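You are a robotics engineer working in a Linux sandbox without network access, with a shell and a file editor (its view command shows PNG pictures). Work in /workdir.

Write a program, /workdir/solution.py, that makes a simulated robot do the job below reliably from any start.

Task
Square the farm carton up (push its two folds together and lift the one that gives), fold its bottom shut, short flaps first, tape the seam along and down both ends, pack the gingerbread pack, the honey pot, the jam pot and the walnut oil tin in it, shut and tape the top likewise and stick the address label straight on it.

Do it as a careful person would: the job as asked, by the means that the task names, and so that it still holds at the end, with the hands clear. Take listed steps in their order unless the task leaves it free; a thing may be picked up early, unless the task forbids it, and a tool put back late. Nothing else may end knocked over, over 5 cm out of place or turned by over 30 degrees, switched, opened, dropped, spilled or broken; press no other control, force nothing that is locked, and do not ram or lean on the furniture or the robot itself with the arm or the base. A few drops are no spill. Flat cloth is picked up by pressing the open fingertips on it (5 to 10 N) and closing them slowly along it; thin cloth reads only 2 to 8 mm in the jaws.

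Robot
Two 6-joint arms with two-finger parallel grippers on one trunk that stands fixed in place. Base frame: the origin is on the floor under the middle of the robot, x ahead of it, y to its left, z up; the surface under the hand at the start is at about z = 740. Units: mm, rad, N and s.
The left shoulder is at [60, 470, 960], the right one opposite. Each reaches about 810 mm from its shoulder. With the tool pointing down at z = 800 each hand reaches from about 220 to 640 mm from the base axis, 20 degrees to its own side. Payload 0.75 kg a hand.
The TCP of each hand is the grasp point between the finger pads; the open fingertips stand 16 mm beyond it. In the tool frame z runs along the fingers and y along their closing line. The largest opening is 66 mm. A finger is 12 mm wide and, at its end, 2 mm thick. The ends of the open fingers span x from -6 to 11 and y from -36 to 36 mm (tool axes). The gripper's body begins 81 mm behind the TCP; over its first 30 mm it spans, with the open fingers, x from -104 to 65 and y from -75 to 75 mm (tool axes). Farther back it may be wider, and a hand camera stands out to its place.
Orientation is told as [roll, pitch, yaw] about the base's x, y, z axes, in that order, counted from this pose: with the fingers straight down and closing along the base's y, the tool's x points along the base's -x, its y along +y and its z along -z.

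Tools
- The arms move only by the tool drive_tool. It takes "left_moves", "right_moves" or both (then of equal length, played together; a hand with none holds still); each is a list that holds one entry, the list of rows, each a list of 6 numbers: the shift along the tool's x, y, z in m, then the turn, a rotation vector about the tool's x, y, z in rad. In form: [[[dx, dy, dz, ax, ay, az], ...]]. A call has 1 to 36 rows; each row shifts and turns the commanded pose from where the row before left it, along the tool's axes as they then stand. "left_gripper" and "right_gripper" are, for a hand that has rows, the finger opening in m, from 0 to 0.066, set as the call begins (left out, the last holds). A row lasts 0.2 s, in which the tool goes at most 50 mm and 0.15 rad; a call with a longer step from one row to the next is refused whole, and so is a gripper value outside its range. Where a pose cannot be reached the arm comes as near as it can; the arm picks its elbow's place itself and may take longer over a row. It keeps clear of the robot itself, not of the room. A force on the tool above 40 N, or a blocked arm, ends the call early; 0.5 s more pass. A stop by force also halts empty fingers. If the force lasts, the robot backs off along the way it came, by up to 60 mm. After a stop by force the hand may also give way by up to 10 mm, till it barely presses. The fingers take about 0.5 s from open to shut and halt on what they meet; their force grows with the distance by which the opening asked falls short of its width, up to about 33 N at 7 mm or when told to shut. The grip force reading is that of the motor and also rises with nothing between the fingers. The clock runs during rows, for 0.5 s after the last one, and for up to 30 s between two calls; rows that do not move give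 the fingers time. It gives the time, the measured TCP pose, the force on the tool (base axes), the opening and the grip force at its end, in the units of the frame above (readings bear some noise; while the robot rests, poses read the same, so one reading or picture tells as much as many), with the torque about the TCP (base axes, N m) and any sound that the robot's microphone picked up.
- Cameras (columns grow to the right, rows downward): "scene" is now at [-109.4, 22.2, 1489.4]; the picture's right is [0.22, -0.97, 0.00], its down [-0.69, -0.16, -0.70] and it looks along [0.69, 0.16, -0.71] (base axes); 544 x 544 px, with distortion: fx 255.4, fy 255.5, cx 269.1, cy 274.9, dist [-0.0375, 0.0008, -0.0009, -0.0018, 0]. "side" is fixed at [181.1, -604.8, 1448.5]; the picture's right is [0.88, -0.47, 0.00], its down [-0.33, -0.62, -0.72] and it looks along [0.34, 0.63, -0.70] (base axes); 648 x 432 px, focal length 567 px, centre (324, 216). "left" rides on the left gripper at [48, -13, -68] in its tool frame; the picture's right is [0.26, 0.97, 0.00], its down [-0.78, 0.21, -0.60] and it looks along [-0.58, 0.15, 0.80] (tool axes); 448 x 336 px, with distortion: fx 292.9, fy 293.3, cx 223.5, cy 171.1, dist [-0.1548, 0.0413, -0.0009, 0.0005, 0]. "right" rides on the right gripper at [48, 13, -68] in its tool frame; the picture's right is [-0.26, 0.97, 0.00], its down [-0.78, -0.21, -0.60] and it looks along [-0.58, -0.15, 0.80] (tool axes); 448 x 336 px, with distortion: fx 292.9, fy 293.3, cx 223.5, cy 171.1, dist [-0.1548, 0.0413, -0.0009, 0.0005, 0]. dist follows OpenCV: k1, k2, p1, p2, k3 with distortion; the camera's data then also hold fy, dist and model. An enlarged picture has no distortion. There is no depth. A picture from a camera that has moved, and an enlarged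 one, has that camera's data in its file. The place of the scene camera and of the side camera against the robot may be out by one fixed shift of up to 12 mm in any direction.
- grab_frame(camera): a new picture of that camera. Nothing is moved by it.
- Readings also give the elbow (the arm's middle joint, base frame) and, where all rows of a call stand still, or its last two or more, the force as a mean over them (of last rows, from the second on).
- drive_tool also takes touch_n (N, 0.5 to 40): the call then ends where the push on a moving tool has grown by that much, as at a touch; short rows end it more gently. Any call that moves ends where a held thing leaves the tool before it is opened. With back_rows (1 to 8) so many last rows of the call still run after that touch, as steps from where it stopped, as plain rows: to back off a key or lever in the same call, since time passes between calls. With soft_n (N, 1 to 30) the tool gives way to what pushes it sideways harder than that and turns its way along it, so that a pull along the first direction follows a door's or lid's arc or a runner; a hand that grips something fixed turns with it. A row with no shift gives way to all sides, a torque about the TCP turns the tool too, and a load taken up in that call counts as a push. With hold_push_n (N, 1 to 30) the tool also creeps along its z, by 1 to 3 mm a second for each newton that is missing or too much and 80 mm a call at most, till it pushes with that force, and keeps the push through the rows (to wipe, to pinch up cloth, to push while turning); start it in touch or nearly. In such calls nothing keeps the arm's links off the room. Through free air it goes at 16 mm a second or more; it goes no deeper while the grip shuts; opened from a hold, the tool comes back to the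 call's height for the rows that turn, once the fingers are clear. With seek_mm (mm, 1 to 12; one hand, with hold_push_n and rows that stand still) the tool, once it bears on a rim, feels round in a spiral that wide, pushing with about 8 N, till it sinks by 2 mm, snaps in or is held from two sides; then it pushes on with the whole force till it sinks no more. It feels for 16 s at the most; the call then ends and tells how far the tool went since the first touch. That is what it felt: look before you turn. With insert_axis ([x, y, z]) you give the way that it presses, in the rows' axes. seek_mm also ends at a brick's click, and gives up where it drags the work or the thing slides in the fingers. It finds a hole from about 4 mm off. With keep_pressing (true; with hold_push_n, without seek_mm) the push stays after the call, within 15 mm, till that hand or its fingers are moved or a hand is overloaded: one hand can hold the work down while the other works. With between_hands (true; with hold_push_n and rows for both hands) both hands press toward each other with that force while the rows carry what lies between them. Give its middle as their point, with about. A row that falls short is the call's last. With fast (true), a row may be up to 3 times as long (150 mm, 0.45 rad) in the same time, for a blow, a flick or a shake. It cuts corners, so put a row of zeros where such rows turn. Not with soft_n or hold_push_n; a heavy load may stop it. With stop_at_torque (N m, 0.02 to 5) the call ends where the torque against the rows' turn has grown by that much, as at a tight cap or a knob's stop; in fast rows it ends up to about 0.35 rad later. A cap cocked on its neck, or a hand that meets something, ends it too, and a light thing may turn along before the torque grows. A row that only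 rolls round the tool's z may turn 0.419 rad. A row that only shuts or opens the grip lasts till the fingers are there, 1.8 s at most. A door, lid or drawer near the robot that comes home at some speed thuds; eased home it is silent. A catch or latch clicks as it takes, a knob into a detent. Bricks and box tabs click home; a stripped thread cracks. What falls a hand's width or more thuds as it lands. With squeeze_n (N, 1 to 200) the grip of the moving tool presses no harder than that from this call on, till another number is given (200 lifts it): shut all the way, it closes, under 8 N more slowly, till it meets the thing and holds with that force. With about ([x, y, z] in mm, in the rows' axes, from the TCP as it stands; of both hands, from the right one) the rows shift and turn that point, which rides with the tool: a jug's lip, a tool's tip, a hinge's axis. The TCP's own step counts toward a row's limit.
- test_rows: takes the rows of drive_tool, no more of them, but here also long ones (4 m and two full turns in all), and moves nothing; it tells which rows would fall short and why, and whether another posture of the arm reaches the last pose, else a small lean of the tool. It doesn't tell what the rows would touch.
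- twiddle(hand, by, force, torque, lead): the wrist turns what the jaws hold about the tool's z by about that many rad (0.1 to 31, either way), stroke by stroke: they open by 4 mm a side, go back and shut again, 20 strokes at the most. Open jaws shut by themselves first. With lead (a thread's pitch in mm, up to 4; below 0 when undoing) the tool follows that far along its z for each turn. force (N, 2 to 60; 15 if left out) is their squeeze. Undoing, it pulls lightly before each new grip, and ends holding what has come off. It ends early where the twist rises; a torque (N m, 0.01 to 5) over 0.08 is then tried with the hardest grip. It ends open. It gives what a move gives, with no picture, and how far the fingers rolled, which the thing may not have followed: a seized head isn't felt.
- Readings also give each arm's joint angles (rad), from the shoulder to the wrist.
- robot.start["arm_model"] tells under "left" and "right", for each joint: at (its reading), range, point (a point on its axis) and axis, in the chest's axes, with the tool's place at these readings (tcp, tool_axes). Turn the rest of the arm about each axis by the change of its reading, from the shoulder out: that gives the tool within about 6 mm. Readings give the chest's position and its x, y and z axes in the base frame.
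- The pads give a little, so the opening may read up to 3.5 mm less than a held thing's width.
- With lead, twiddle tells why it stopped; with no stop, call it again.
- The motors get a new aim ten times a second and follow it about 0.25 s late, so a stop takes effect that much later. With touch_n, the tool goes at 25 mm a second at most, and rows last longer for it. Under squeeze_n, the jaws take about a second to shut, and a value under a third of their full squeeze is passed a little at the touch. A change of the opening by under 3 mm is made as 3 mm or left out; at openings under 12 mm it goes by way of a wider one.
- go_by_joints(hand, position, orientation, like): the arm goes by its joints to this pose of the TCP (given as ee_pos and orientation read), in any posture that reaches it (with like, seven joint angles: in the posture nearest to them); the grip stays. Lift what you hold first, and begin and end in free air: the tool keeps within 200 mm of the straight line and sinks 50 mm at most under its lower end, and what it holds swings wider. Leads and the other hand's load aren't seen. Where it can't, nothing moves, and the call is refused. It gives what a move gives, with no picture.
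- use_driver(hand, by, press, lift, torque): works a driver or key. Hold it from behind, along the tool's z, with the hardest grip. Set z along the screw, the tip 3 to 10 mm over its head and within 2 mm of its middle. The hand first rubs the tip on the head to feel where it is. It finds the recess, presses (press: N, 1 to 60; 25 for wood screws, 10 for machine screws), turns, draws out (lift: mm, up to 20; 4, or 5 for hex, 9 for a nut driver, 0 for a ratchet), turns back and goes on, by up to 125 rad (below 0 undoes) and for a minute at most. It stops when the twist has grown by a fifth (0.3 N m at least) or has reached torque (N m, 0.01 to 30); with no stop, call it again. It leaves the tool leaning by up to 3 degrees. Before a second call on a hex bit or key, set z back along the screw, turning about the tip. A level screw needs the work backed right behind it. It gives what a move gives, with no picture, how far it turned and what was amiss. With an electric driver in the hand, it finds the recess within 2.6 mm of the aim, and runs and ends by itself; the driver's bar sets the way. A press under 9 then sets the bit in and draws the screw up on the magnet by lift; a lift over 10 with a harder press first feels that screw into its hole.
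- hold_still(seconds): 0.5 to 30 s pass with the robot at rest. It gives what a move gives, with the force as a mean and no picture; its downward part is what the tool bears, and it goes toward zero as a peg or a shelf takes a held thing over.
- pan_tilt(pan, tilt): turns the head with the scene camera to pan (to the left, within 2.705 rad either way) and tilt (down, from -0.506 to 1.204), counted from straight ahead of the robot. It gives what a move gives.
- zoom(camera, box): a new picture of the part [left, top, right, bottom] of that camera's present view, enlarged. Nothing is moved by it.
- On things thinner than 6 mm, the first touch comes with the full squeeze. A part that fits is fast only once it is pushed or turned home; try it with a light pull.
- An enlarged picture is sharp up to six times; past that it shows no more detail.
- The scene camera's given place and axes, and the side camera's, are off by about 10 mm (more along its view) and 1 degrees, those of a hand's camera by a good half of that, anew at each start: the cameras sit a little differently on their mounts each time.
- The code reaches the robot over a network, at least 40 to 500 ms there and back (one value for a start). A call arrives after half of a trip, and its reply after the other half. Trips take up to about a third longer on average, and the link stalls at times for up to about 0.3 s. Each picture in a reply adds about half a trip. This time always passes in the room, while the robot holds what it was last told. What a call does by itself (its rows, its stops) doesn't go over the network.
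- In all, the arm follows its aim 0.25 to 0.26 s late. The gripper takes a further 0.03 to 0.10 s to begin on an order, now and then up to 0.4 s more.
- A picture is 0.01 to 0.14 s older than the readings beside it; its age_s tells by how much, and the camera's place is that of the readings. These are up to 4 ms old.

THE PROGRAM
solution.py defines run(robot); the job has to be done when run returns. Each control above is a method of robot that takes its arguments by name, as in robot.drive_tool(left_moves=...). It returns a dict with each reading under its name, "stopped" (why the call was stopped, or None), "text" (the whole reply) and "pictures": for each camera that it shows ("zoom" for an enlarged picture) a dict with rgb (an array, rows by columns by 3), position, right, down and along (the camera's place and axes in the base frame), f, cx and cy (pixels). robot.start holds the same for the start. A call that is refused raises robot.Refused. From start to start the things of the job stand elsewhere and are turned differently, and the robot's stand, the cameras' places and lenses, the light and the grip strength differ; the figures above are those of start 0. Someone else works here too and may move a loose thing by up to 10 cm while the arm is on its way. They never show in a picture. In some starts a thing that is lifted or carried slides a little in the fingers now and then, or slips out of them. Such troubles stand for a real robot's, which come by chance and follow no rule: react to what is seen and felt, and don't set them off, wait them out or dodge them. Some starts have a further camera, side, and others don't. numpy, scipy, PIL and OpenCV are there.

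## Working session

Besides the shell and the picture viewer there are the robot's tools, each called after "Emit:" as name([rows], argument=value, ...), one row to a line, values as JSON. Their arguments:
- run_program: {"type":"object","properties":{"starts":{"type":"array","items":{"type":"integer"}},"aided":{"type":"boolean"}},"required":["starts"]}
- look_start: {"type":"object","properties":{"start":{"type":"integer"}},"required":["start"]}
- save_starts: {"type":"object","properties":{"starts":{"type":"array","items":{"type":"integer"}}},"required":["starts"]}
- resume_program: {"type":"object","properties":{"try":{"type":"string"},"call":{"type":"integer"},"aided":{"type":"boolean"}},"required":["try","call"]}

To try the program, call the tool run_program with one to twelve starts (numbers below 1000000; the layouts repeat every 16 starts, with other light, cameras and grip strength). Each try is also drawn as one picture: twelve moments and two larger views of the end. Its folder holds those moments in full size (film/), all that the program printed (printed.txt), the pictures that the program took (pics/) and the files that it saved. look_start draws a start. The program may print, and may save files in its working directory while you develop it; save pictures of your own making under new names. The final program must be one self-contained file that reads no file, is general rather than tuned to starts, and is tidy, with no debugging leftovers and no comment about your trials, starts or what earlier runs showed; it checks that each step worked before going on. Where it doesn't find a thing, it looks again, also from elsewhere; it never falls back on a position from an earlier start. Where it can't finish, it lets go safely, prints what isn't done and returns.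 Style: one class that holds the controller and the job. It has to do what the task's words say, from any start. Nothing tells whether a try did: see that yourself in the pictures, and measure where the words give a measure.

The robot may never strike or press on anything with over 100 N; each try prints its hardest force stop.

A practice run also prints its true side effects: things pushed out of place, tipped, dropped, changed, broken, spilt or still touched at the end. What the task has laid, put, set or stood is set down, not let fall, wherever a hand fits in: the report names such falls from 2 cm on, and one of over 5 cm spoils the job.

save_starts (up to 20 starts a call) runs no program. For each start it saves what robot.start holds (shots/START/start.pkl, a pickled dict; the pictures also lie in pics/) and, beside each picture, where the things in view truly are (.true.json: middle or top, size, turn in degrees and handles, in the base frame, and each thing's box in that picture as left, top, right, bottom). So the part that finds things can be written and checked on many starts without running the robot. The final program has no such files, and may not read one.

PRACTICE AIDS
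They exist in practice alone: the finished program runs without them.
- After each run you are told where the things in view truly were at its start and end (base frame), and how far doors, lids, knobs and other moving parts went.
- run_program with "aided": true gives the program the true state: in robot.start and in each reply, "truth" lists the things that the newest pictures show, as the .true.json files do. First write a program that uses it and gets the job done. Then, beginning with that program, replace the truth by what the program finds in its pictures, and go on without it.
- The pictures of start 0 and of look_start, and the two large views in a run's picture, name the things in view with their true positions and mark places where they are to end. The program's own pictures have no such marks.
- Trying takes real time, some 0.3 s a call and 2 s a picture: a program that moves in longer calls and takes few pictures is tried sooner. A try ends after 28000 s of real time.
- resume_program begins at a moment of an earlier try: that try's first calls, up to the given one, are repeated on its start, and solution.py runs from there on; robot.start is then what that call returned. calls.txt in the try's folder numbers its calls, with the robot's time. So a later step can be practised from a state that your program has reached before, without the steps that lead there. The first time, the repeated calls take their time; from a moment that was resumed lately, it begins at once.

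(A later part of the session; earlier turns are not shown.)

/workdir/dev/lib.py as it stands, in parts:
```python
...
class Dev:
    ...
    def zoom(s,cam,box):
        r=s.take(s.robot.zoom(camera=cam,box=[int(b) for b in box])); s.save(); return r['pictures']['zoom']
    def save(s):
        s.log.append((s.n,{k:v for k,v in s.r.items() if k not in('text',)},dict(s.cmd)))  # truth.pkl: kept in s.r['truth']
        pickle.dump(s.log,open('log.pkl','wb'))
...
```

Emit:
run_program(starts=[64,65,71,67,69,72,74,78], aided=true)

```text
start 64: the program ran to its end; ended at 1038 s after 567 calls; force stops 0; side effects: none; picture: runs/146_start64/film.png
truly, at the start (base frame, mm): farm carton middle [375.0, 26.0, 742.0], turned -11.0 degrees; gingerbread pack middle [371.0, 338.0, 761.0], turned 119.0 degrees; farm carton inside top [365.0, -22.0, 823.0], turned -11.0 degrees; honey pot middle [317.0, -243.0, 769.0], turned 121.0 degrees; jam pot middle [632.0, -264.0, 769.0], turned -9.0 degrees; walnut oil tin middle [270.0, 254.0, 774.0], turned -99.0 degrees; address label middle [544.0, 269.0, 815.0], turned -104.0 degrees; farm carton front bottom flap middle [356.0, -68.0, 742.0], turned to 0.0 degrees (shut 90.0, open 0.0); farm carton left bottom flap middle [327.0, -58.0, 748.0], turned to 0.0 degrees (shut 90.0, open 0.0); farm carton back bottom flap middle [513.0, -100.0, 751.0], turned to 0.0 degrees (shut 90.0, open 0.0); farm carton left wall middle [346.0, 32.0, 748.0], turned to 2.0 degrees (shut 90.0, open 0.0); farm carton back wall middle [532.0, -5.0, 751.0], turned to 178.0 degrees (shut 90.0, open 0.0); farm carton left top flap middle [364.0, 123.0, 748.0], turned to 0.0 degrees (shut 90.0, open 0.0); farm carton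 front top flap middle [394.0, 121.0, 742.0], turned to 0.0 degrees (shut 90.0, open 0.0); red tape gun middle [453.0, -437.0, 769.0], turned 4.0 degrees; farm carton back top flap middle [551.0, 89.0, 751.0], turned to 0.0 degrees (shut 90.0, open 0.0)
truly, at the end (base frame, mm): farm carton middle [342.0, -94.0, 797.0], turned 170.0 degrees; gingerbread pack middle [416.0, -25.0, 768.0], turned 80.0 degrees; farm carton inside top [357.0, -14.0, 748.0], turned 170.0 degrees; honey pot middle [360.0, 14.0, 772.0], turned 154.0 degrees; jam pot middle [351.0, -41.0, 772.0], turned -4.0 degrees; walnut oil tin middle [293.0, -3.0, 782.0], turned 170.0 degrees; address label middle [359.0, 23.0, 855.0], turned -101.0 degrees; red tape gun middle [462.0, -439.0, 769.0], turned 2.0 degrees
truly, parts that move: farm carton front bottom flap turns from 90 (shut) to 0 (open) degrees: 0 at the start, -9.1 to 90.3 on the way, 90 at the end; farm carton left bottom flap turns from 90 (shut) to 0 (open) degrees: 0 at the start, 0 to 115.2 on the way, 89.7 at the end; farm carton back bottom flap turns from 90 (shut) to 0 (open) degrees: 0 at the start, -8.8 to 90.3 on the way, 90 at the end; farm carton left wall turns from 90 (shut) to 0 (open) degrees: 2 at the start, 2 to 132.7 on the way, 88.9 at the end; farm carton back wall turns from 90 (shut) to 0 (open) degrees: 178 at the start, 47.3 to 178 on the way, 91.1 at the end; farm carton left top flap turns from 90 (shut) to 0 (open) degrees: 0 at the start, 0 to 112.3 on the way, 90 at the end; farm carton front top flap turns from 90 (shut) to 0 (open) degrees: 0 at the start, -96.8 to 90.3 on the way, 90 at the end; farm carton back top flap turns from 90 (shut) to 0 (open) degrees: 0 at the start, -98.8 to 90.3 on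 the way, 90.3 at the end
== cal 60   still 68 honey pot 0.63 58 False
  jump 72 honey pot (319,-239,0) (379,-236,0)
  pry 148 176 (398,-16,0) 8.8 True (9)
== squared 185   #240 ld_bottom/change_carton/lock_short_flaps STOPPED in row 10 (left hand): the arm was blocked; the commanded pose is now the measured
  back_off 240 
   248 tom up (364,-5,-90) 89 (35,-4,85,85) 0.992 (5,-2) 
== folded 253  R(-121,-9,-35)== taped 326 312:snap
== over 353 == packed 429  R(-115,-1,-23)== taped2 519 505:snap  plan (-15, 30, 0)  label (1,-1) -1.3  label (0,2) -2.2 == label 565
      ('(342,-94,797)', 170.0, 90)

start 65: the program ran to its end; ended at 948 s after 522 calls; force stops 0; side effects: none; picture: runs/146_start65/film.png
truly, at the start (base frame, mm): farm carton middle [450.0, -90.0, 742.0], turned -90.0 degrees; gingerbread pack middle [327.0, 157.0, 761.0], turned 119.0 degrees; farm carton inside top [400.0, -90.0, 823.0], turned -90.0 degrees; honey pot middle [379.0, -433.0, 769.0], turned -105.0 degrees; jam pot middle [498.0, -404.0, 769.0], turned 65.0 degrees; walnut oil tin middle [377.0, 294.0, 774.0], turned -36.0 degrees; address label middle [548.0, 150.0, 815.0], turned -90.0 degrees; farm carton left bottom flap middle [358.0, -60.0, 748.0], turned to 0.0 degrees (shut 90.0, open 0.0); farm carton left wall middle [450.0, -60.0, 748.0], turned to 2.0 degrees (shut 90.0, open 0.0); farm carton front bottom flap middle [354.0, -90.0, 742.0], turned to 0.0 degrees (shut 90.0, open 0.0); farm carton back wall middle [450.0, -250.0, 751.0], turned to 178.0 degrees (shut 90.0, open 0.0); farm carton back top flap middle [546.0, -250.0, 751.0], turned to 0.0 degrees (shut 90.0, open 0.0); label feeder middle [581.0, 150.0, 777.0], turned -90.0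 degrees; farm carton back bottom flap middle [354.0, -250.0, 751.0], turned to 0.0 degrees (shut 90.0, open 0.0); farm carton left top flap middle [542.0, -60.0, 748.0], turned to 0.0 degrees (shut 90.0, open 0.0); red tape gun middle [469.0, -563.0, 769.0], turned 5.0 degrees
truly, at the end (base frame, mm): farm carton middle [339.0, -86.0, 797.0], turned 171.0 degrees; gingerbread pack middle [405.0, -11.0, 768.0], turned 80.0 degrees; farm carton inside top [351.0, -5.0, 748.0], turned 171.0 degrees; honey pot middle [351.0, 28.0, 772.0], turned -97.0 degrees; jam pot middle [342.0, -33.0, 772.0], turned 71.0 degrees; walnut oil tin middle [286.0, 6.0, 782.0], turned -9.0 degrees; address label middle [354.0, 30.0, 855.0], turned -99.0 degrees; red tape gun middle [474.0, -557.0, 769.0], turned 4.0 degrees
truly, parts that move: farm carton left bottom flap turns from 90 (shut) to 0 (open) degrees: 0 at the start, -0.2 to 111.5 on the way, 89.7 at the end; farm carton left wall turns from 90 (shut) to 0 (open) degrees: 2 at the start, 2 to 131.2 on the way, 87.9 at the end; farm carton front bottom flap turns from 90 (shut) to 0 (open) degrees: 0 at the start, -7.9 to 90.3 on the way, 90 at the end; farm carton back wall turns from 90 (shut) to 0 (open) degrees: 178 at the start, 48.8 to 178 on the way, 92.1 at the end; farm carton back top flap turns from 90 (shut) to 0 (open) degrees: 0 at the start, -96.3 to 90.3 on the way, 90.3 at the end; farm carton back bottom flap turns from 90 (shut) to 0 (open) degrees: 0 at the start, -12.8 to 90.3 on the way, 90 at the end; farm carton left top flap turns from 90 (shut) to 0 (open) degrees: 0 at the start, -0.9 to 111 on the way, 90 at the end; farm carton front top flap turns from 90 (shut) to 0 (open) degrees: 0 at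 the start, -96.8 to 90.3 on the way, 90 at the end
== cal 60   pry 119 150 (389,-56,5) 8.8 True (10)
== squared 159 == folded 224  R(-119,0,-35)== taped 293 254:rsnap 279:snap
== over 320 == packed 396  R(-120,2,-33)== taped2 474 460:snap  plan (-15, 30, 0)  label (4,-1) -0.4  label (4,-1) -0.3 == label 520
      ('(339,-86,797)', 171.0, 90)

start 71: the program ran to its end; ended at 881 s after 516 calls; force stops 0; side effects: none; picture: runs/146_start71/film.png
truly, at the start (base frame, mm): farm carton middle [355.0, 1.0, 742.0], turned -98.0 degrees; gingerbread pack middle [386.0, 346.0, 761.0], turned -158.0 degrees; farm carton inside top [306.0, 7.0, 823.0], turned -98.0 degrees; honey pot middle [367.0, -349.0, 769.0], turned 76.0 degrees; jam pot middle [553.0, -354.0, 769.0], turned -130.0 degrees; walnut oil tin middle [630.0, 96.0, 774.0], turned 21.0 degrees; address label middle [470.0, 186.0, 815.0], turned -92.0 degrees; farm carton back wall middle [333.0, -158.0, 751.0], turned to 178.0 degrees (shut 90.0, open 0.0); farm carton left bottom flap middle [268.0, 43.0, 748.0], turned to 0.0 degrees (shut 90.0, open 0.0); farm carton left wall middle [359.0, 30.0, 748.0], turned to 2.0 degrees (shut 90.0, open 0.0); farm carton back bottom flap middle [238.0, -145.0, 751.0], turned to 0.0 degrees (shut 90.0, open 0.0); label feeder middle [503.0, 184.0, 777.0], turned -92.0 degrees; farm carton back top flap middle [429.0, -171.0, 751.0], turned to 0.0 degrees (shut 90.0, open 0.0); farm carton front bottom flap middle [260.0, 14.0, 742.0], turned to 0.0 degrees (shut 90.0, open 0.0); farm carton left top flap middle [451.0, 18.0, 748.0], turned to 0.0 degrees (shut 90.0, open 0.0); farm carton front top flap middle [450.0, -13.0,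 742.0], turned to 0.0 degrees (shut 90.0, open 0.0)
truly, at the end (base frame, mm): farm carton middle [349.0, -85.0, 797.0], turned 172.0 degrees; gingerbread pack middle [421.0, -11.0, 768.0], turned -99.0 degrees; farm carton inside top [361.0, -4.0, 748.0], turned 172.0 degrees; honey pot middle [363.0, 27.0, 772.0], turned 69.0 degrees; jam pot middle [355.0, -36.0, 772.0], turned -123.0 degrees; walnut oil tin middle [298.0, 4.0, 782.0], turned -7.0 degrees; address label middle [362.0, 34.0, 855.0], turned -98.0 degrees; red tape gun middle [431.0, -559.0, 769.0], turned 6.0 degrees
truly, parts that move: farm carton back wall turns from 90 (shut) to 0 (open) degrees: 178 at the start, 46.4 to 178 on the way, 91.6 at the end; farm carton left bottom flap turns from 90 (shut) to 0 (open) degrees: 0 at the start, -0.3 to 115.5 on the way, 89.7 at the end; farm carton left wall turns from 90 (shut) to 0 (open) degrees: 2 at the start, 2 to 133.6 on the way, 88.4 at the end; farm carton back bottom flap turns from 90 (shut) to 0 (open) degrees: 0 at the start, -10.5 to 90.3 on the way, 90 at the end; farm carton back top flap turns from 90 (shut) to 0 (open) degrees: 0 at the start, -96.7 to 90.3 on the way, 90.3 at the end; farm carton front bottom flap turns from 90 (shut) to 0 (open) degrees: 0 at the start, -9.6 to 90.3 on the way, 90 at the end; farm carton left top flap turns from 90 (shut) to 0 (open) degrees: 0 at the start, 0 to 111 on the way, 90 at the end; farm carton front top flap turns from 90 (shut) to 0 (open) degrees: 0 at the start, -98 to 90.3 on the way, 90.1 at the end
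== cal 60   pry 116 146 (381,-103,-5) 8.8 True (9)
== squared 155 == folded 220  R(-125,0,-43)== taped 287 273:snap
== over 314 == packed 390  R(-126,0,-45)== taped2 468 454:snap  plan (-15, 30, 0)  label (1,0) -0.3  label (0,0) -0.1 == label 514
      ('(349,-85,797)', 172.0, 90)

start 67: the program ran to its end; ended at 1132 s after 580 calls; force stops 0; side effects: none; picture: runs/146_start67/film.png
truly, at the start (base frame, mm): gingerbread pack middle [309.0, 289.0, 761.0], turned -1.0 degrees; farm carton inside top [437.0, -23.0, 823.0], turned -173.0 degrees; honey pot middle [238.0, -318.0, 769.0], turned 131.0 degrees; jam pot middle [433.0, -260.0, 769.0], turned -171.0 degrees; walnut oil tin middle [292.0, 142.0, 774.0], turned -47.0 degrees; address label middle [483.0, 212.0, 815.0], turned -63.0 degrees; farm carton back top flap middle [297.0, -188.0, 751.0], turned to 0.0 degrees (shut 90.0, open 0.0); farm carton back wall middle [285.0, -92.0, 751.0], turned to 178.0 degrees (shut 90.0, open 0.0); farm carton right top flap middle [266.0, -187.0, 745.0], turned to -0.0 degrees (shut 90.0, open 0.0); farm carton back bottom flap middle [273.0, 4.0, 751.0], turned to 0.0 degrees (shut 90.0, open 0.0); farm carton front top flap middle [455.0, -167.0, 742.0], turned to 0.0 degrees (shut 90.0, open 0.0); farm carton left top flap middle [485.0, -160.0, 748.0], turned to 0.0 degrees (shut 90.0, open 0.0); farm carton left wall middle [473.0, -68.0, 748.0], turned to 2.0 degrees (shut 90.0, open 0.0); farm carton front bottom flap middle [431.0, 24.0, 742.0], turned to 0.0 degrees (shut 90.0, open 0.0); farm carton left bottom flap middle [462.0, 24.0, 748.0], turned to 0.0 degrees (shut 90.0, open 0.0); label feeder middle [512.0,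 227.0, 777.0], turned -63.0 degrees
truly, at the end (base frame, mm): farm carton middle [349.0, -82.0, 797.0], turned 171.0 degrees; gingerbread pack middle [426.0, -11.0, 768.0], turned -99.0 degrees; farm carton inside top [362.0, -1.0, 748.0], turned 171.0 degrees; honey pot middle [368.0, 31.0, 772.0], turned -177.0 degrees; jam pot middle [360.0, -32.0, 772.0], turned -165.0 degrees; walnut oil tin middle [300.0, 11.0, 782.0], turned -8.0 degrees; address label middle [369.0, 36.0, 855.0], turned -97.0 degrees; red tape gun middle [351.0, -499.0, 769.0], turned -1.0 degrees
truly, parts that move: farm carton back top flap turns from 90 (shut) to 0 (open) degrees: 0 at the start, -98.4 to 90.3 on the way, 90.3 at the end; farm carton back wall turns from 90 (shut) to 0 (open) degrees: 178 at the start, 46.6 to 178 on the way, 90.7 at the end; farm carton right top flap turns from 90 (shut) to 0 (open) degrees: -0 at the start, -0.1 to 107.2 on the way, 90 at the end; farm carton back bottom flap turns from 90 (shut) to 0 (open) degrees: 0 at the start, -9.6 to 90.3 on the way, 90 at the end; farm carton front top flap turns from 90 (shut) to 0 (open) degrees: 0 at the start, -98.5 to 90.3 on the way, 90 at the end; farm carton left top flap turns from 90 (shut) to 0 (open) degrees: 0 at the start, 0 to 111.1 on the way, 90 at the end; farm carton left wall turns from 90 (shut) to 0 (open) degrees: 2 at the start, 2 to 133.5 on the way, 89.3 at the end; farm carton front bottom flap turns from 90 (shut) to 0 (open) degrees: 0 at the start, -9.6 to 90.3 on the way, 90 at the end
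== cal 60   pry 175 201 (317,3,4) 8.8 True (12)
== squared 210 == folded 275  R(-121,-8,-36)== taped 352 338:snap
== over 379 == packed 455  R(-114,1,-27)== taped2 532 518:snap  plan (-25, 30, 0)  label (3,2) 1.6  label (2,2) 1.5 == label 578
      ('(349,-82,797)', 171.0, 90)

start 69: the program ran to its end; ended at 887 s after 528 calls; force stops 0; side effects: none; picture: runs/146_start69/film.png
truly, at the start (base frame, mm): gingerbread pack middle [317.0, 349.0, 761.0], turned 128.0 degrees; farm carton inside top [385.0, -45.0, 823.0], turned -94.0 degrees; honey pot middle [341.0, -358.0, 769.0], turned 92.0 degrees; jam pot middle [490.0, -348.0, 769.0], turned -120.0 degrees; walnut oil tin middle [268.0, 179.0, 774.0], turned 74.0 degrees; address label middle [469.0, 261.0, 815.0], turned -82.0 degrees; farm carton back bottom flap middle [328.0, -201.0, 751.0], turned to 0.0 degrees (shut 90.0, open 0.0); farm carton back wall middle [424.0, -208.0, 751.0], turned to 178.0 degrees (shut 90.0, open 0.0); farm carton right bottom flap middle [330.0, -232.0, 745.0], turned to -0.0 degrees (shut 90.0, open 0.0); farm carton right wall middle [422.0, -238.0, 745.0], turned to 2.0 degrees (shut 90.0, open 0.0); farm carton back top flap middle [521.0, -214.0, 751.0], turned to 0.0 degrees (shut 90.0, open 0.0); farm carton front bottom flap middle [338.0, -42.0, 742.0], turned to 0.0 degrees (shut 90.0, open 0.0); farm carton left bottom flap middle [344.0, -12.0, 748.0], turned to 0.0 degrees (shut 90.0, open 0.0); farm carton left wall middle [436.0, -18.0, 748.0], turned to 2.0 degrees (shut 90.0, open 0.0); farm carton front top flap middle [531.0, -54.0, 742.0], turned to 0.0 degrees (shut 90.0, open 0.0); farm carton left top flap middle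 [529.0, -24.0, 748.0], turned to 0.0 degrees (shut 90.0, open 0.0)
truly, at the end (base frame, mm): farm carton middle [342.0, -80.0, 797.0], turned 171.0 degrees; gingerbread pack middle [418.0, -11.0, 768.0], turned 81.0 degrees; farm carton inside top [355.0, 1.0, 748.0], turned 171.0 degrees; honey pot middle [359.0, 32.0, 772.0], turned 99.0 degrees; jam pot middle [351.0, -32.0, 772.0], turned -113.0 degrees; walnut oil tin middle [291.0, 8.0, 782.0], turned -9.0 degrees; address label middle [359.0, 36.0, 855.0], turned -100.0 degrees; red tape gun middle [401.0, -520.0, 769.0], turned 9.0 degrees
truly, parts that move: farm carton back bottom flap turns from 90 (shut) to 0 (open) degrees: 0 at the start, -9.6 to 90.3 on the way, 90 at the end; farm carton back wall turns from 90 (shut) to 0 (open) degrees: 178 at the start, 46.8 to 178 on the way, 91 at the end; farm carton right bottom flap turns from 90 (shut) to 0 (open) degrees: -0 at the start, -0.4 to 118.4 on the way, 89.7 at the end; farm carton right wall turns from 90 (shut) to 0 (open) degrees: 2 at the start, 2 to 133.2 on the way, 89 at the end; farm carton back top flap turns from 90 (shut) to 0 (open) degrees: 0 at the start, -96.9 to 90.3 on the way, 90.3 at the end; farm carton front bottom flap turns from 90 (shut) to 0 (open) degrees: 0 at the start, -9.7 to 90.3 on the way, 90 at the end; farm carton left bottom flap turns from 90 (shut) to 0 (open) degrees: 0 at the start, 0 to 113 on the way, 89.7 at the end; farm carton left wall turns from 90 (shut) to 0 (open) degrees: 2 at the start, 2 to 133.2 on the way, 89 at the end
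== cal 60   pry 118 147 (403,-29,-5) 8.8 True (9)
== squared 156 == folded 221  g279(-190,-10)(15,-7) R(-117,-2,-32)== taped 301 287:snap
== over 328 == packed 404  R(-119,1,-33)== taped2 480 466:snap  plan (-15, 30, 0)  label (2,1) -0.6  label (0,1) -1.0 == label 526
      ('(342,-80,797)', 171.0, 90)

start 72: the program ran to its end; ended at 942 s after 538 calls; force stops 0; side effects: none; picture: runs/146_start72/film.png
truly, at the start (base frame, mm): farm carton middle [450.0, -40.0, 742.0], turned -90.0 degrees; gingerbread pack middle [372.0, 336.0, 761.0], turned 129.0 degrees; farm carton inside top [400.0, -40.0, 823.0], turned -90.0 degrees; honey pot middle [328.0, -372.0, 769.0], turned -177.0 degrees; jam pot middle [514.0, -386.0, 769.0], turned -32.0 degrees; walnut oil tin middle [431.0, 117.0, 774.0], turned 152.0 degrees; address label middle [548.0, 200.0, 815.0], turned -90.0 degrees; farm carton back bottom flap middle [354.0, -200.0, 751.0], turned to 0.0 degrees (shut 90.0, open 0.0); farm carton right bottom flap middle [358.0, -230.0, 745.0], turned to -0.0 degrees (shut 90.0, open 0.0); farm carton back wall middle [450.0, -200.0, 751.0], turned to 178.0 degrees (shut 90.0, open 0.0); farm carton right wall middle [450.0, -230.0, 745.0], turned to 2.0 degrees (shut 90.0, open 0.0); farm carton left bottom flap middle [358.0, -10.0, 748.0], turned to 0.0 degrees (shut 90.0, open 0.0); farm carton front bottom flap middle [354.0, -40.0, 742.0], turned to 0.0 degrees (shut 90.0, open 0.0); farm carton left wall middle [450.0, -10.0, 748.0], turned to 2.0 degrees (shut 90.0, open 0.0); farm carton back top flap middle [546.0, -200.0, 751.0], turned to 0.0 degrees (shut 90.0, open 0.0); farm carton left top flap middle [542.0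, -10.0, 748.0], turned to 0.0 degrees (shut 90.0, open 0.0)
truly, at the end (base frame, mm): farm carton middle [344.0, -82.0, 797.0], turned 171.0 degrees; gingerbread pack middle [414.0, -13.0, 768.0], turned 81.0 degrees; farm carton inside top [357.0, -2.0, 748.0], turned 171.0 degrees; honey pot middle [356.0, 26.0, 772.0], turned -170.0 degrees; jam pot middle [349.0, -33.0, 772.0], turned -24.0 degrees; walnut oil tin middle [290.0, 8.0, 782.0], turned 170.0 degrees; address label middle [357.0, 34.0, 855.0], turned -98.0 degrees; red tape gun middle [473.0, -507.0, 769.0], turned 5.0 degrees
truly, parts that move: farm carton back bottom flap turns from 90 (shut) to 0 (open) degrees: 0 at the start, -8.5 to 90.3 on the way, 90 at the end; farm carton right bottom flap turns from 90 (shut) to 0 (open) degrees: -0 at the start, -0.1 to 116.2 on the way, 89.7 at the end; farm carton back wall turns from 90 (shut) to 0 (open) degrees: 178 at the start, 47.4 to 178 on the way, 92 at the end; farm carton right wall turns from 90 (shut) to 0 (open) degrees: 2 at the start, 2 to 132.6 on the way, 88 at the end; farm carton left bottom flap turns from 90 (shut) to 0 (open) degrees: 0 at the start, -0.1 to 115.3 on the way, 89.7 at the end; farm carton front bottom flap turns from 90 (shut) to 0 (open) degrees: 0 at the start, -8.9 to 90.3 on the way, 90 at the end; farm carton left wall turns from 90 (shut) to 0 (open) degrees: 2 at the start, 2 to 132.6 on the way, 88 at the end; farm carton back top flap turns from 90 (shut) to 0 (open) degrees: 0 at the start, -97.1 to 90.3 on the way, 90.3 at the end
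== cal 60   pry 136 164 (369,-27,0) 8.8 True (9)
== squared 173 == folded 238  R(-126,-10,-45)== taped 310 296:snap
== over 337 == packed 413  R(-118,-3,-42)== taped2 490 476:snap  plan (-15, 30, 0)  label (3,-1) -0.2  label (2,-1) -0.1 == label 536
      ('(344,-82,797)', 171.0, 90)

start 74: the program ran to its end; ended at 954 s after 528 calls; force stops 0; side effects: none; picture: runs/146_start74/film.png
truly, at the start (base frame, mm): gingerbread pack middle [279.0, 168.0, 761.0], turned 160.0 degrees; farm carton inside top [228.0, -74.0, 823.0], turned -68.0 degrees; honey pot middle [214.0, -417.0, 769.0], turned 2.0 degrees; jam pot middle [308.0, -416.0, 769.0], turned -97.0 degrees; walnut oil tin middle [340.0, 261.0, 774.0], turned 65.0 degrees; address label middle [539.0, 67.0, 815.0], turned -81.0 degrees; farm carton back wall middle [334.0, -203.0, 751.0], turned to 178.0 degrees (shut 90.0, open 0.0); farm carton back top flap middle [424.0, -166.0, 751.0], turned to 0.0 degrees (shut 90.0, open 0.0); farm carton back bottom flap middle [245.0, -239.0, 751.0], turned to 0.0 degrees (shut 90.0, open 0.0); farm carton left top flap middle [348.0, 8.0, 748.0], turned to 0.0 degrees (shut 90.0, open 0.0); farm carton front top flap middle [363.0, -18.0, 742.0], turned to 0.0 degrees (shut 90.0, open 0.0); farm carton left wall middle [262.0, -27.0, 748.0], turned to 2.0 degrees (shut 90.0, open 0.0); label feeder middle [572.0, 72.0, 777.0], turned -81.0 degrees; farm carton left bottom flap middle [177.0, -62.0, 748.0], turned to 0.0 degrees (shut 90.0, open 0.0); leaflet middle [678.0, -241.0, 873.0], turned -104.0 degrees; red tape gun middle [428.0, -586.0, 769.0], turned -10.0 degrees
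truly, at the end (base frame, mm): farm carton middle [348.0, -189.0, 797.0], turned 170.0 degrees; gingerbread pack middle [423.0, -117.0, 768.0], turned -98.0 degrees; farm carton inside top [362.0, -109.0, 748.0], turned 170.0 degrees; honey pot middle [369.0, -80.0, 772.0], turned -97.0 degrees; jam pot middle [359.0, -140.0, 772.0], turned -93.0 degrees; walnut oil tin middle [300.0, -100.0, 782.0], turned -11.0 degrees; address label middle [367.0, -72.0, 855.0], turned -98.0 degrees; red tape gun middle [442.0, -588.0, 769.0], turned -14.0 degrees; farm carton front top flap middle [355.0, -149.0, 853.0], turned to 90.0 degrees (shut 90.0, open 0.0)
truly, parts that move: farm carton back wall turns from 90 (shut) to 0 (open) degrees: 178 at the start, 46.5 to 178 on the way, 91.2 at the end; farm carton back top flap turns from 90 (shut) to 0 (open) degrees: 0 at the start, -97 to 90.3 on the way, 90.3 at the end; farm carton back bottom flap turns from 90 (shut) to 0 (open) degrees: 0 at the start, -10.9 to 90.3 on the way, 90 at the end; farm carton left top flap turns from 90 (shut) to 0 (open) degrees: 0 at the start, 0 to 112.8 on the way, 90 at the end; farm carton front top flap turns from 90 (shut) to 0 (open) degrees: 0 at the start, -99.4 to 90.3 on the way, 90 at the end; farm carton left wall turns from 90 (shut) to 0 (open) degrees: 2 at the start, 2 to 133.5 on the way, 88.8 at the end; farm carton left bottom flap turns from 90 (shut) to 0 (open) degrees: 0 at the start, 0 to 114.2 on the way, 89.7 at the end; farm carton front bottom flap turns from 90 (shut) to 0 (open) degrees: 0 at the start, -9.5 to 90.3 on the way, 90 at the end
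== cal 60   pry 116 144 (349,-96,0) 8.8 True (17)
== squared 153 == folded 218  R(-118,-1,-31)== taped 286 272:snap
== over 315 == packed 391  R(-120,2,-30)== taped2 470 456:snap  plan (-15, 30, 105)  label (1,1) 2.3  label (0,1) 2.3 == label 526
     ft=90 ('(348,-189,797)', 170.0, 90)

start 78: the program ran to its end; ended at 1001 s after 544 calls; force stops 0; side effects: none; picture: runs/146_start78/film.png
truly, at the start (base frame, mm): farm carton middle [473.0, -89.0, 742.0], turned -88.0 degrees; gingerbread pack middle [352.0, 246.0, 761.0], turned -10.0 degrees; farm carton inside top [424.0, -91.0, 823.0], turned -88.0 degrees; honey pot middle [360.0, -451.0, 769.0], turned -60.0 degrees; jam pot middle [452.0, -417.0, 769.0], turned -36.0 degrees; walnut oil tin middle [383.0, 86.0, 774.0], turned -2.0 degrees; address label middle [634.0, 120.0, 815.0], turned -64.0 degrees; farm carton back bottom flap middle [384.0, -253.0, 751.0], turned to 0.0 degrees (shut 90.0, open 0.0); farm carton right bottom flap middle [389.0, -283.0, 745.0], turned to -0.0 degrees (shut 90.0, open 0.0); farm carton left bottom flap middle [380.0, -63.0, 748.0], turned to 0.0 degrees (shut 90.0, open 0.0); farm carton back wall middle [480.0, -249.0, 751.0], turned to 178.0 degrees (shut 90.0, open 0.0); farm carton front bottom flap middle [377.0, -93.0, 742.0], turned to 0.0 degrees (shut 90.0, open 0.0); farm carton right wall middle [481.0, -279.0, 745.0], turned to 2.0 degrees (shut 90.0, open 0.0); farm carton left wall middle [472.0, -59.0, 748.0], turned to 2.0 degrees (shut 90.0, open 0.0); farm carton back top flap middle [576.0, -245.0, 751.0], turned to 0.0 degrees (shut 90.0, open 0.0); farm carton right top flap middle [573.0, -275.0, 745.0],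 turned to -0.0 degrees (shut 90.0, open 0.0)
truly, at the end (base frame, mm): farm carton middle [349.0, -153.0, 797.0], turned 169.0 degrees; gingerbread pack middle [424.0, -83.0, 768.0], turned 79.0 degrees; farm carton inside top [364.0, -72.0, 748.0], turned 169.0 degrees; honey pot middle [368.0, -43.0, 772.0], turned -55.0 degrees; jam pot middle [359.0, -103.0, 772.0], turned -32.0 degrees; walnut oil tin middle [300.0, -62.0, 782.0], turned -10.0 degrees; address label middle [365.0, -35.0, 855.0], turned -102.0 degrees; red tape gun middle [530.0, -605.0, 769.0], turned -5.0 degrees
truly, parts that move: farm carton back bottom flap turns from 90 (shut) to 0 (open) degrees: 0 at the start, -12.1 to 90.3 on the way, 90 at the end; farm carton right bottom flap turns from 90 (shut) to 0 (open) degrees: -0 at the start, -0 to 117.5 on the way, 89.7 at the end; farm carton left bottom flap turns from 90 (shut) to 0 (open) degrees: 0 at the start, 0 to 115.9 on the way, 89.7 at the end; farm carton back wall turns from 90 (shut) to 0 (open) degrees: 178 at the start, 46.8 to 178 on the way, 91 at the end; farm carton front bottom flap turns from 90 (shut) to 0 (open) degrees: 0 at the start, -8.5 to 90.3 on the way, 90 at the end; farm carton right wall turns from 90 (shut) to 0 (open) degrees: 2 at the start, 2 to 133.2 on the way, 89 at the end; farm carton left wall turns from 90 (shut) to 0 (open) degrees: 2 at the start, 2 to 133.2 on the way, 89 at the end; farm carton back top flap turns from 90 (shut) to 0 (open) degrees: 0 at the start, -100.6 to 90.3 on the way, 90.3 at the end
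== cal 60   pry 136 163 (399,-3,0) 8.8 True (13)
== squared 172 == folded 237  R(-115,-1,-36)== taped 307 293:snap
== over 334 == packed 410  R(-125,-2,-53)== taped2 486 472:snap  plan (-15, 30, 70)  label (-1,0) -1.9  label (-2,0) -1.5 == label 542
      ('(349,-153,797)', 169.0, 90)
```

```bash
cd /workdir
mkdir -p tmp/sol_0800; cp sol/* tmp/sol_0800/; cat > tmp/ends.py <<'E'
import glob,sys
from PIL import Image,ImageDraw
R=sorted(glob.glob(f'/workdir/runs/{sys.argv[1]}_*')); c=4; w=380
W=Image.new('RGB',(c*w,-(-len(R)//c)*w))
for k,r in enumerate(R):
    f=sorted(glob.glob(r+'/pics/*zoom.png'),key=lambda f:int(f.split('/')[-1].split('_')[0]))[-1]
    a=Image.open(f).convert('RGB'); a=a.crop((70,70,474,474)).resize((w,w),Image.LANCZOS); ImageDraw.Draw(a).text((4,4),r.split('start')[1],fill=(255,255,0)); W.paste(a,(k%c*w,k//c*w))
W.save('/workdir/tmp/m.png')
E
python3 tmp/ends.py 146
```

```text
(no output)
```

View /workdir/tmp/m.png

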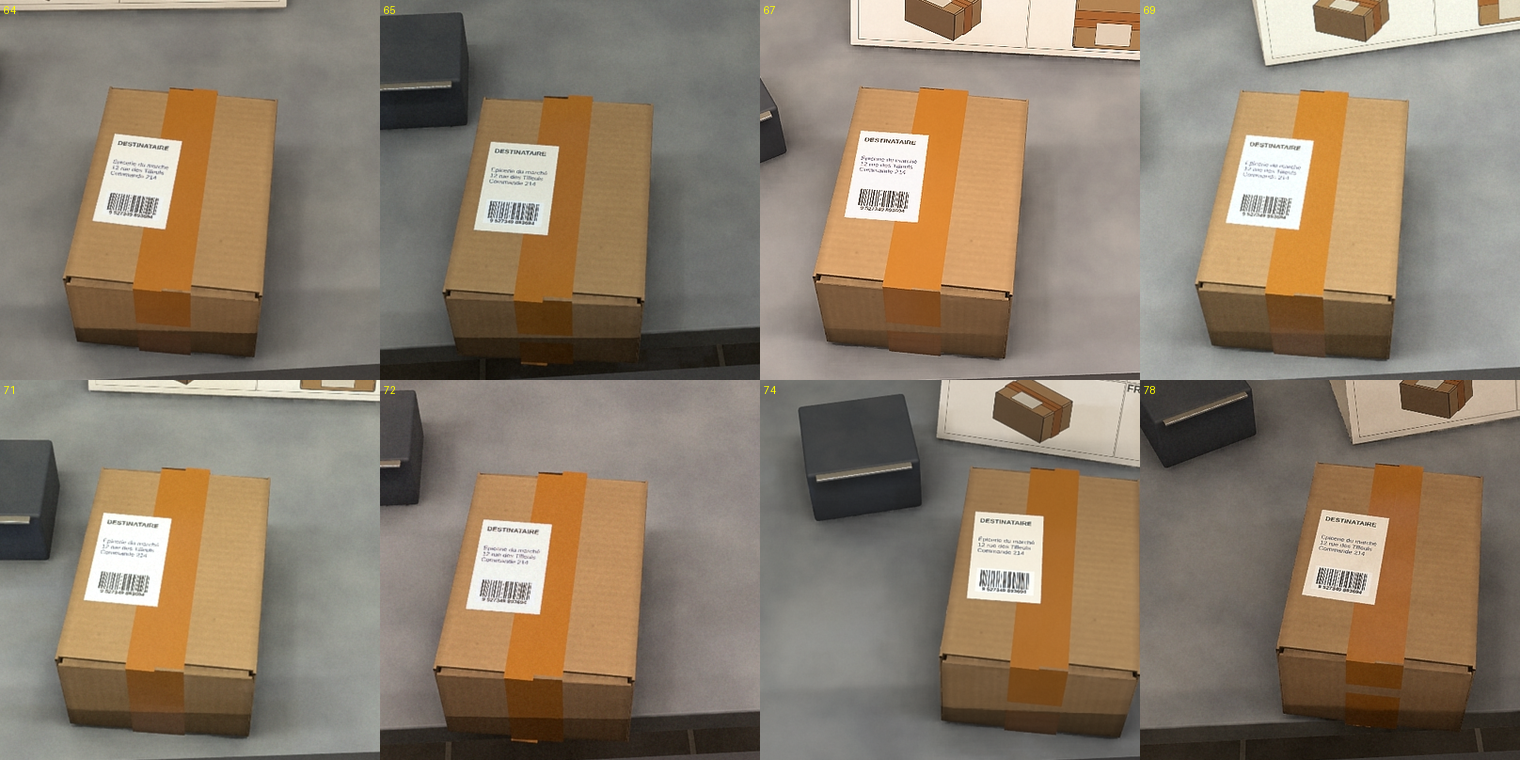

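```bash
cd /workdir; sed -n 1,37p sol/a_head.py; sed -n 60,201p sol/a_head.py; cat sol/b_see.py
```

```text
"""Squares up the farm carton, shuts and tapes it, packs it and sticks the label on.

Poses are 4 x 4 matrices in the base frame; lengths are in mm, angles in degrees, joints in rad.
"""
import itertools
from collections import namedtuple
from contextlib import suppress

import cv2
import numpy as np
from scipy.optimize import least_squares, minimize
from scipy.spatial.transform import Rotation

SIDE = {"left": 1, "right": -1}
OTHER = {"left": "right", "right": "left"}
TABLE, HOVER, CARRY, LANDING = 740.0, 150.0, 985.0, 275.0

# The arm.
UPPER_ARM, FOREARM, HAND, ELBOW_BEND = 305.9, 300.0, 199.8, 0.196
JOINT_LOW = np.array([-3.054, -1.815, 0.035, -3.054, -1.833, -3.054])
JOINT_HIGH = np.array([3.054, 1.222, 3.107, 3.054, 2.199, 3.054])
JOINT_FRICTION = np.array([5.0, 10.5, 9.0, 6.0, 6.5, 5.0]) / 1000       # rad
FRICTION_BY_TORQUE = np.array([0, 1.2, 0, 0, 0, 0]) / 1000              # rad per N m
SAG_BY_OWN_WEIGHT = np.array([0, 3.2, 1.7, 0, 0, 0]) / 1000             # rad per N m
SAG_BY_LOAD = np.array([0, 5.0, 1.5, 23.0, 9.0, 60.0]) / 1000           # rad per N m

# How far the readings may be off: for each arm its six joints (degrees), its foot's place (mm) and tilt,
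# then the scene camera's place and aim. The waist is off together with the forearm's roll.
ERROR_SPREAD = np.diag([0.25, 0.4, 0.4, 4, 1.2, 2.5, 3.5, 3.5, 1, 0.35, 0.35] * 2 + [10, 10, 15, 0.8, 0.8, 0.8])
ERROR_SPREAD[[0, 11], [3, 14]] = -1.28
ARM_ERRORS, CAMERA_ERRORS = {"left": slice(0, 11), "right": slice(11, 22)}, slice(22, 28)

# Poses (x, y, z, lean, pitch, yaw) in which a hand shows its fingertips to the scene camera.
SHOWING = ((250, 150, 870, 30, 20, 0), (430, -60, 870, 60, 0, -50), (250, 150, 870, 60, -20, -50),
           (250, 150, 1100, 60, -20, -50), (250, -60, 870, 60, -20, -50), (250, 40, 1100, 30, 0, -50),
           (250, 260, 870, 0, 20, -50), (430, 260, 1100, 60, 20, -50), (250, -60, 1100, 30, 45, 0),
           (340, 260, 870, -30, 45, -50))

def turn(axis, degrees):
    i, j = {"x": (1, 2), "y": (2, 0), "z": (0, 1)}[axis]
    pose = np.eye(4)
    pose[i, i] = pose[j, j] = np.cos(np.radians(degrees))
    pose[j, i] = np.sin(np.radians(degrees))
    pose[i, j] = -pose[j, i]
    return pose


def place(x, y, z=TABLE, yaw=0.0):
    return shift(x, y, z) @ turn("z", yaw)


def at_height(pose, z):
    return shift(z=z - pose[2, 3]) @ pose


def yaw_of(pose):
    return np.degrees(np.arctan2(pose[1, 0], pose[0, 0]))


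def wrap(degrees, period=360.0):
    return (degrees + period / 2) % period - period / 2


def sin(degrees):
    return np.sin(np.radians(degrees))


def cos(degrees):
    return np.cos(np.radians(degrees))


def apply(pose, points):
    return np.asarray(points, float) @ pose[:3, :3].T + pose[:3, 3]


def rotation_vector(pose):
    return Rotation.from_matrix(pose[:3, :3]).as_rotvec()


def blend(a, b, share):
    """The pose that lies by this share of the way from a to b."""
    pose = shift(*(a[:3, 3] + share * (b[:3, 3] - a[:3, 3])))
    pose[:3, :3] = a[:3, :3] @ Rotation.from_rotvec(share * rotation_vector(inv(a) @ b)).as_matrix()
    return pose


inv = np.linalg.inv
DOWN = np.diag([-1.0, 1.0, -1.0, 1.0])      # fingers down, closing along y, TCP at the origin
TIP = DOWN @ shift(z=-16)                   # the same with the fingertips at the origin
GUN_ROLLER = shift(141, -50, 29)            # from the middle of the lying gun
GUN_GRIP = shift(-184, 33, -8) @ turn("y", -38) @ DOWN      # the hand on the lifted gun
LABEL_END = shift(-39, 0, 75)               # where the label is pinched, from the table under its middle

# Where the carton stands to have its bottom folded, to have it taped, to be turned over, and to be packed.
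FOLD_SPOT, TAPE_SPOT = place(326, 0, TABLE, -90), place(345, -60, TABLE, -12)
TURN_SPOT, BOX_SPOT = place(410, -30), place(348, 6, TABLE, -10)

# The things to pack, in their order: the hand, the size, the squeeze (N), the hand's pitch and the place on the
# carton's floor. The hand is too wide to reach the far end upright, so the pack is set there on its near edge.
GOODS = {
    "gingerbread pack": ("left", (120, 48, 42), 5, 0, shift(40, -3) @ turn("y", -20) @ shift(24) @ turn("z", 90)),
    "honey pot": ("right", (52, 52, 58), 200, 8, shift(2, 30) @ turn("z", -90)),
    "jam pot": ("right", (52, 52, 58), 200, -4, shift(2, -30) @ turn("z", -90)),
    "walnut oil tin": ("left", (48, 30, 69), 200, 25, shift(-64)),
}


def arm_frames(hand, joints):
    """The frames after each of the six joints, and the tool pose."""
    a = np.degrees(joints) * [-SIDE[hand], 1, 1, -SIDE[hand], 1, -SIDE[hand]]
    links = (shift(60, 470 * SIDE[hand], 960), shift(),
             shift(UPPER_ARM * np.sin(ELBOW_BEND), 0, UPPER_ARM * np.cos(ELBOW_BEND)),
             shift(z=FOREARM), shift(), shift())
    frames = [np.eye(4)]
    for link, axis, angle in zip(links, "zyyzyz", a):
        frames.append(frames[-1] @ link @ turn(axis, angle))
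    return np.array(frames[1:]), frames[-1] @ shift(z=HAND)


def solve_arm(hand, pose, near, margin=0.04):
    """The joint angles for a tool pose that lie nearest to `near`, or None."""
    mirror = -SIDE[hand]
    wrist = pose[:3, 3] - HAND * pose[:3, 2] - (60, 470 * SIDE[hand], 960)
    cosine = (wrist @ wrist - UPPER_ARM ** 2 - FOREARM ** 2) / (2 * UPPER_ARM * FOREARM)
    if abs(cosine) > 0.985:
        return None
    bend = np.arccos(cosine)
    lean = (np.arctan2(np.hypot(*wrist[:2]), wrist[2])
            - np.arctan2(FOREARM * np.sin(bend), UPPER_ARM + FOREARM * np.cos(bend)))
    swing = np.arctan2(wrist[1], wrist[0])
    rest = (turn("z", np.degrees(swing)) @ turn("y", np.degrees(lean + bend))).T @ pose
    found = [np.array([mirror * swing, lean - ELBOW_BEND, bend + ELBOW_BEND,
                       mirror * np.arctan2(s * rest[1, 2], s * rest[0, 2]),
                       s * np.arccos(np.clip(rest[2, 2], -1, 1)),
                       mirror * np.arctan2(s * rest[2, 1], -s * rest[2, 0])]) for s in (1, -1)]
    found = [q for q in found if np.all(q > JOINT_LOW + margin) and np.all(q < JOINT_HIGH - margin)]
    return min(found, key=lambda q: np.abs(q - near).sum(), default=None)


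def arm_errors(errors, hand):
    """The offsets of the joints, and how the whole arm is displaced."""
    errors, shoulder = errors[ARM_ERRORS[hand]], shift(60, 470 * SIDE[hand], 960)
    tilt = shoulder @ turn("x", errors[9]) @ turn("y", errors[10]) @ shift(*-shoulder[:3, 3])
    return np.radians(errors[:6]), shift(*errors[6:9]) @ tilt


def true_tool(errors, hand, joints):
    """The tool pose at these joint readings."""
    offsets, foot = arm_errors(errors, hand)
    return foot @ arm_frames(hand, joints + offsets)[1]


def true_view(errors, picture):
    """A picture of the scene camera with the pose that it was truly taken from."""
    moved, turned = np.split(errors[CAMERA_ERRORS], 2)
    pose = shift(*(picture["position"] + moved))
    axes = np.column_stack([picture["right"], picture["down"], picture["along"]])
    pose[:3, :3] = cv2.Rodrigues(np.radians(turned))[0] @ axes
    return dict(picture, pose=pose)


def weight_torques(hand, joints, load):
    """The joint torques from the arm's own weight and from a load (kg, place in the tool frame)."""
    frames, tool = arm_frames(hand, joints)
    points = frames[:, :3, 3]
    axes = np.array([frame[:3, i] * (-SIDE[hand] if i == 2 else 1)
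                     for frame, i in zip(frames, (2, 1, 1, 2, 1, 2))])

    def torques(mass, centre, carriers):
        torque = np.sum(axes * np.cross(centre - points, (0, 0, -9.81e-3 * mass)), axis=1)
        return torque * (np.arange(6) < carriers)

    own = (torques(0.79, 0.3 * points[1] + 0.7 * points[2], 2)
           + torques(0.73, 0.38 * points[2] + 0.62 * points[3], 3)
           + torques(0.85, apply(tool, (-10, 0, -105)), 6))
    return own, torques(load[0], apply(tool, load[1]), 6)


NO_LOAD = (0.0, (0, 0, 0))


def project(picture, points):
    local = (np.asarray(points, float) - picture["pose"][:3, 3]) @ picture["pose"][:3, :3]
    return local[..., :2] / local[..., 2:] * picture["f"] + (picture["cx"], picture["cy"])


def on_level(picture, pixels, z):
    """Where the rays through these pixels meet the height z."""
    flat = (np.asarray(pixels, float) - (picture["cx"], picture["cy"])) / picture["f"]
    rays = np.concatenate([flat, np.ones_like(flat[..., :1])], -1) @ picture["pose"][:3, :3].T
    eye = picture["pose"][:3, 3]
    return eye + rays * (z - eye[2]) / rays[..., 2:]


def sample(image, pixels):
    pixels = np.asarray(pixels, np.float32)
    flat = pixels.reshape(len(pixels), -1, 2)
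    return cv2.remap(image, flat, None, cv2.INTER_LINEAR, borderValue=np.nan).reshape(pixels.shape[:-1])


def table_grey(picture):
    """The commonest colour of the table, but for what the robot's dark parts hide."""
    grid = [(x, y, TABLE) for x in range(260, 640, 8) for y in range(-480, 481, 8)]
    colours = np.log([sample(channel, project(picture, grid)) + 1 for channel in cv2.split(picture["rgb"])]).T
    colours = colours[np.isfinite(colours).all(1)]
    colours = colours[colours.mean(1) > np.percentile(colours.mean(1), 70) - 0.6]
    tints = colours - colours.mean(1, keepdims=True)
    alike = [np.linalg.norm(tints - tint, axis=1) < 0.05 for tint in tints[::23]]
    return np.exp(np.median(colours[max(alike, key=np.sum)], axis=0))


def prism(lower, upper):
    """The side faces between two rings of points."""
    lower, upper = np.asarray(lower, float), np.asarray(upper, float)
    return np.stack([lower, np.roll(lower, -1, 0), np.roll(upper, -1, 0), upper], 1)


def rectangle(x0, x1, y0, y1, z):
    return np.array([(x0, y0, z), (x1, y0, z), (x1, y1, z), (x0, y1, z)], float)


def block(x0, x1, y0, y1, z0, z1):
    return np.concatenate([rectangle(x0, x1, y0, y1, z0), rectangle(x0, x1, y0, y1, z1)])


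def drum(x, y, radius, z0, z1):
    return np.array([(x + radius * cos(a), y + radius * sin(a), z) for z in (z0, z1) for a in range(0, 360, 20)])


def shape(*parts):
    """Convex parts, each given by its corners, as one array."""
    return np.array([np.resize(part, (max(map(len, parts)), 3)) for part in parts])


def paint(picture, parts):
    """Where these convex parts cover the picture."""
    mask = np.zeros(picture["rgb"].shape[:2], np.uint8)
    for corners in np.round(project(picture, parts).clip(-2000, 2000) * 16).astype(np.int32):
        cv2.fillConvexPoly(mask, cv2.convexHull(corners), 1, shift=4)
    return mask


def outline(picture, faces, spacing=5.0):
    """Points on the faces' outline in the picture: (corner, next corner, share between them), and the way out."""
    corners = project(picture, faces).reshape(-1, 2)
    first = np.arange(len(corners))
    second = first - first % 4 + (first + 1) % 4
    counts = (np.linalg.norm(corners[second] - corners, axis=1) / spacing).astype(int)
    first, second = np.repeat(first, counts), np.repeat(second, counts)
    share = np.concatenate([(np.arange(count) + 0.5) / count for count in counts])[:, None]
    along = corners[second] - corners[first]
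    pixels = corners[first] + share * along
    normal = along[:, ::-1] * (1, -1) / np.linalg.norm(along, axis=1, keepdims=True)
    mask = paint(picture, faces).astype(np.float32)
    way = sample(mask, pixels - 1.6 * normal) - sample(mask, pixels + 1.6 * normal)
    keep = np.abs(way) > 0.7
    return first[keep], second[keep], share[keep], (normal * np.sign(way)[:, None])[keep]


def between(faces, first, second, share):
    corners = faces.reshape(-1, 3)
    return corners[first] + share * (corners[second] - corners[first])


def find_edges(image, pixels, normals, reach):
    """How far along each normal the image drops by a clear step, which is 1 or more; nan where it doesn't."""
    steps = np.arange(-reach - 3, reach + 4)
    profile = sample(image, pixels[:, None] + steps[:, None] * normals[:, None])
    drop = profile[:, :-4] + profile[:, 1:-3] / 2 - profile[:, 3:-1] / 2 - profile[:, 4:]
    before, at, after = drop[:, :-2] / 1.5, drop[:, 1:-1] / 1.5, drop[:, 2:] / 1.5
    good = (at > 1) & (at >= before) & (at > after)
    best = np.argmax(np.where(good, np.minimum(at, 2) - np.abs(steps[3:-3]) / reach, -np.inf), axis=1)
    before, at, after, good = (values[np.arange(len(best)), best] for values in (before, at, after, good))
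    return np.where(good, steps[3:-3][best] + (after - before) / np.maximum(2 * (2 * at - before - after), 1e-6), np.nan)


def shift_scores(image, pixels, normals, reach):
    """For each shift of an outline in the picture, up to `reach`, the share of it that lies on clear steps."""
    padded = np.pad(image, reach + 8, constant_values=np.nan)
    size = 2 * reach + 1
    score = np.zeros((size, size), np.float32)
    for pixel, normal in zip(np.clip(pixels, 0, np.array(image.shape[::-1]) - 1), normals):
        (u, v), (s, t) = (np.round(pixel + way * normal).astype(int) + 8 for way in (-2.5, 2.5))
        score += np.nan_to_num(np.clip(padded[v:v + size, u:u + size] - padded[t:t + size, s:s + size], -1, 1))
    return score / max(1, len(pixels))


def finger_ends(width):
    """The last 30 mm of both fingers, in the tool frame."""
    return np.concatenate([prism(rectangle(-1.4, 8.9, s * width / 2, s * (width / 2 + 1.2), 16),
                                 rectangle(-12.3, 14.5, s * (width / 2 + 3.1), s * (width / 2 + 15), -14))
                           for s in (1, -1)])


def darkness(picture):
    return -np.minimum(picture["rgb"].max(2), 1.0) / 0.14
```

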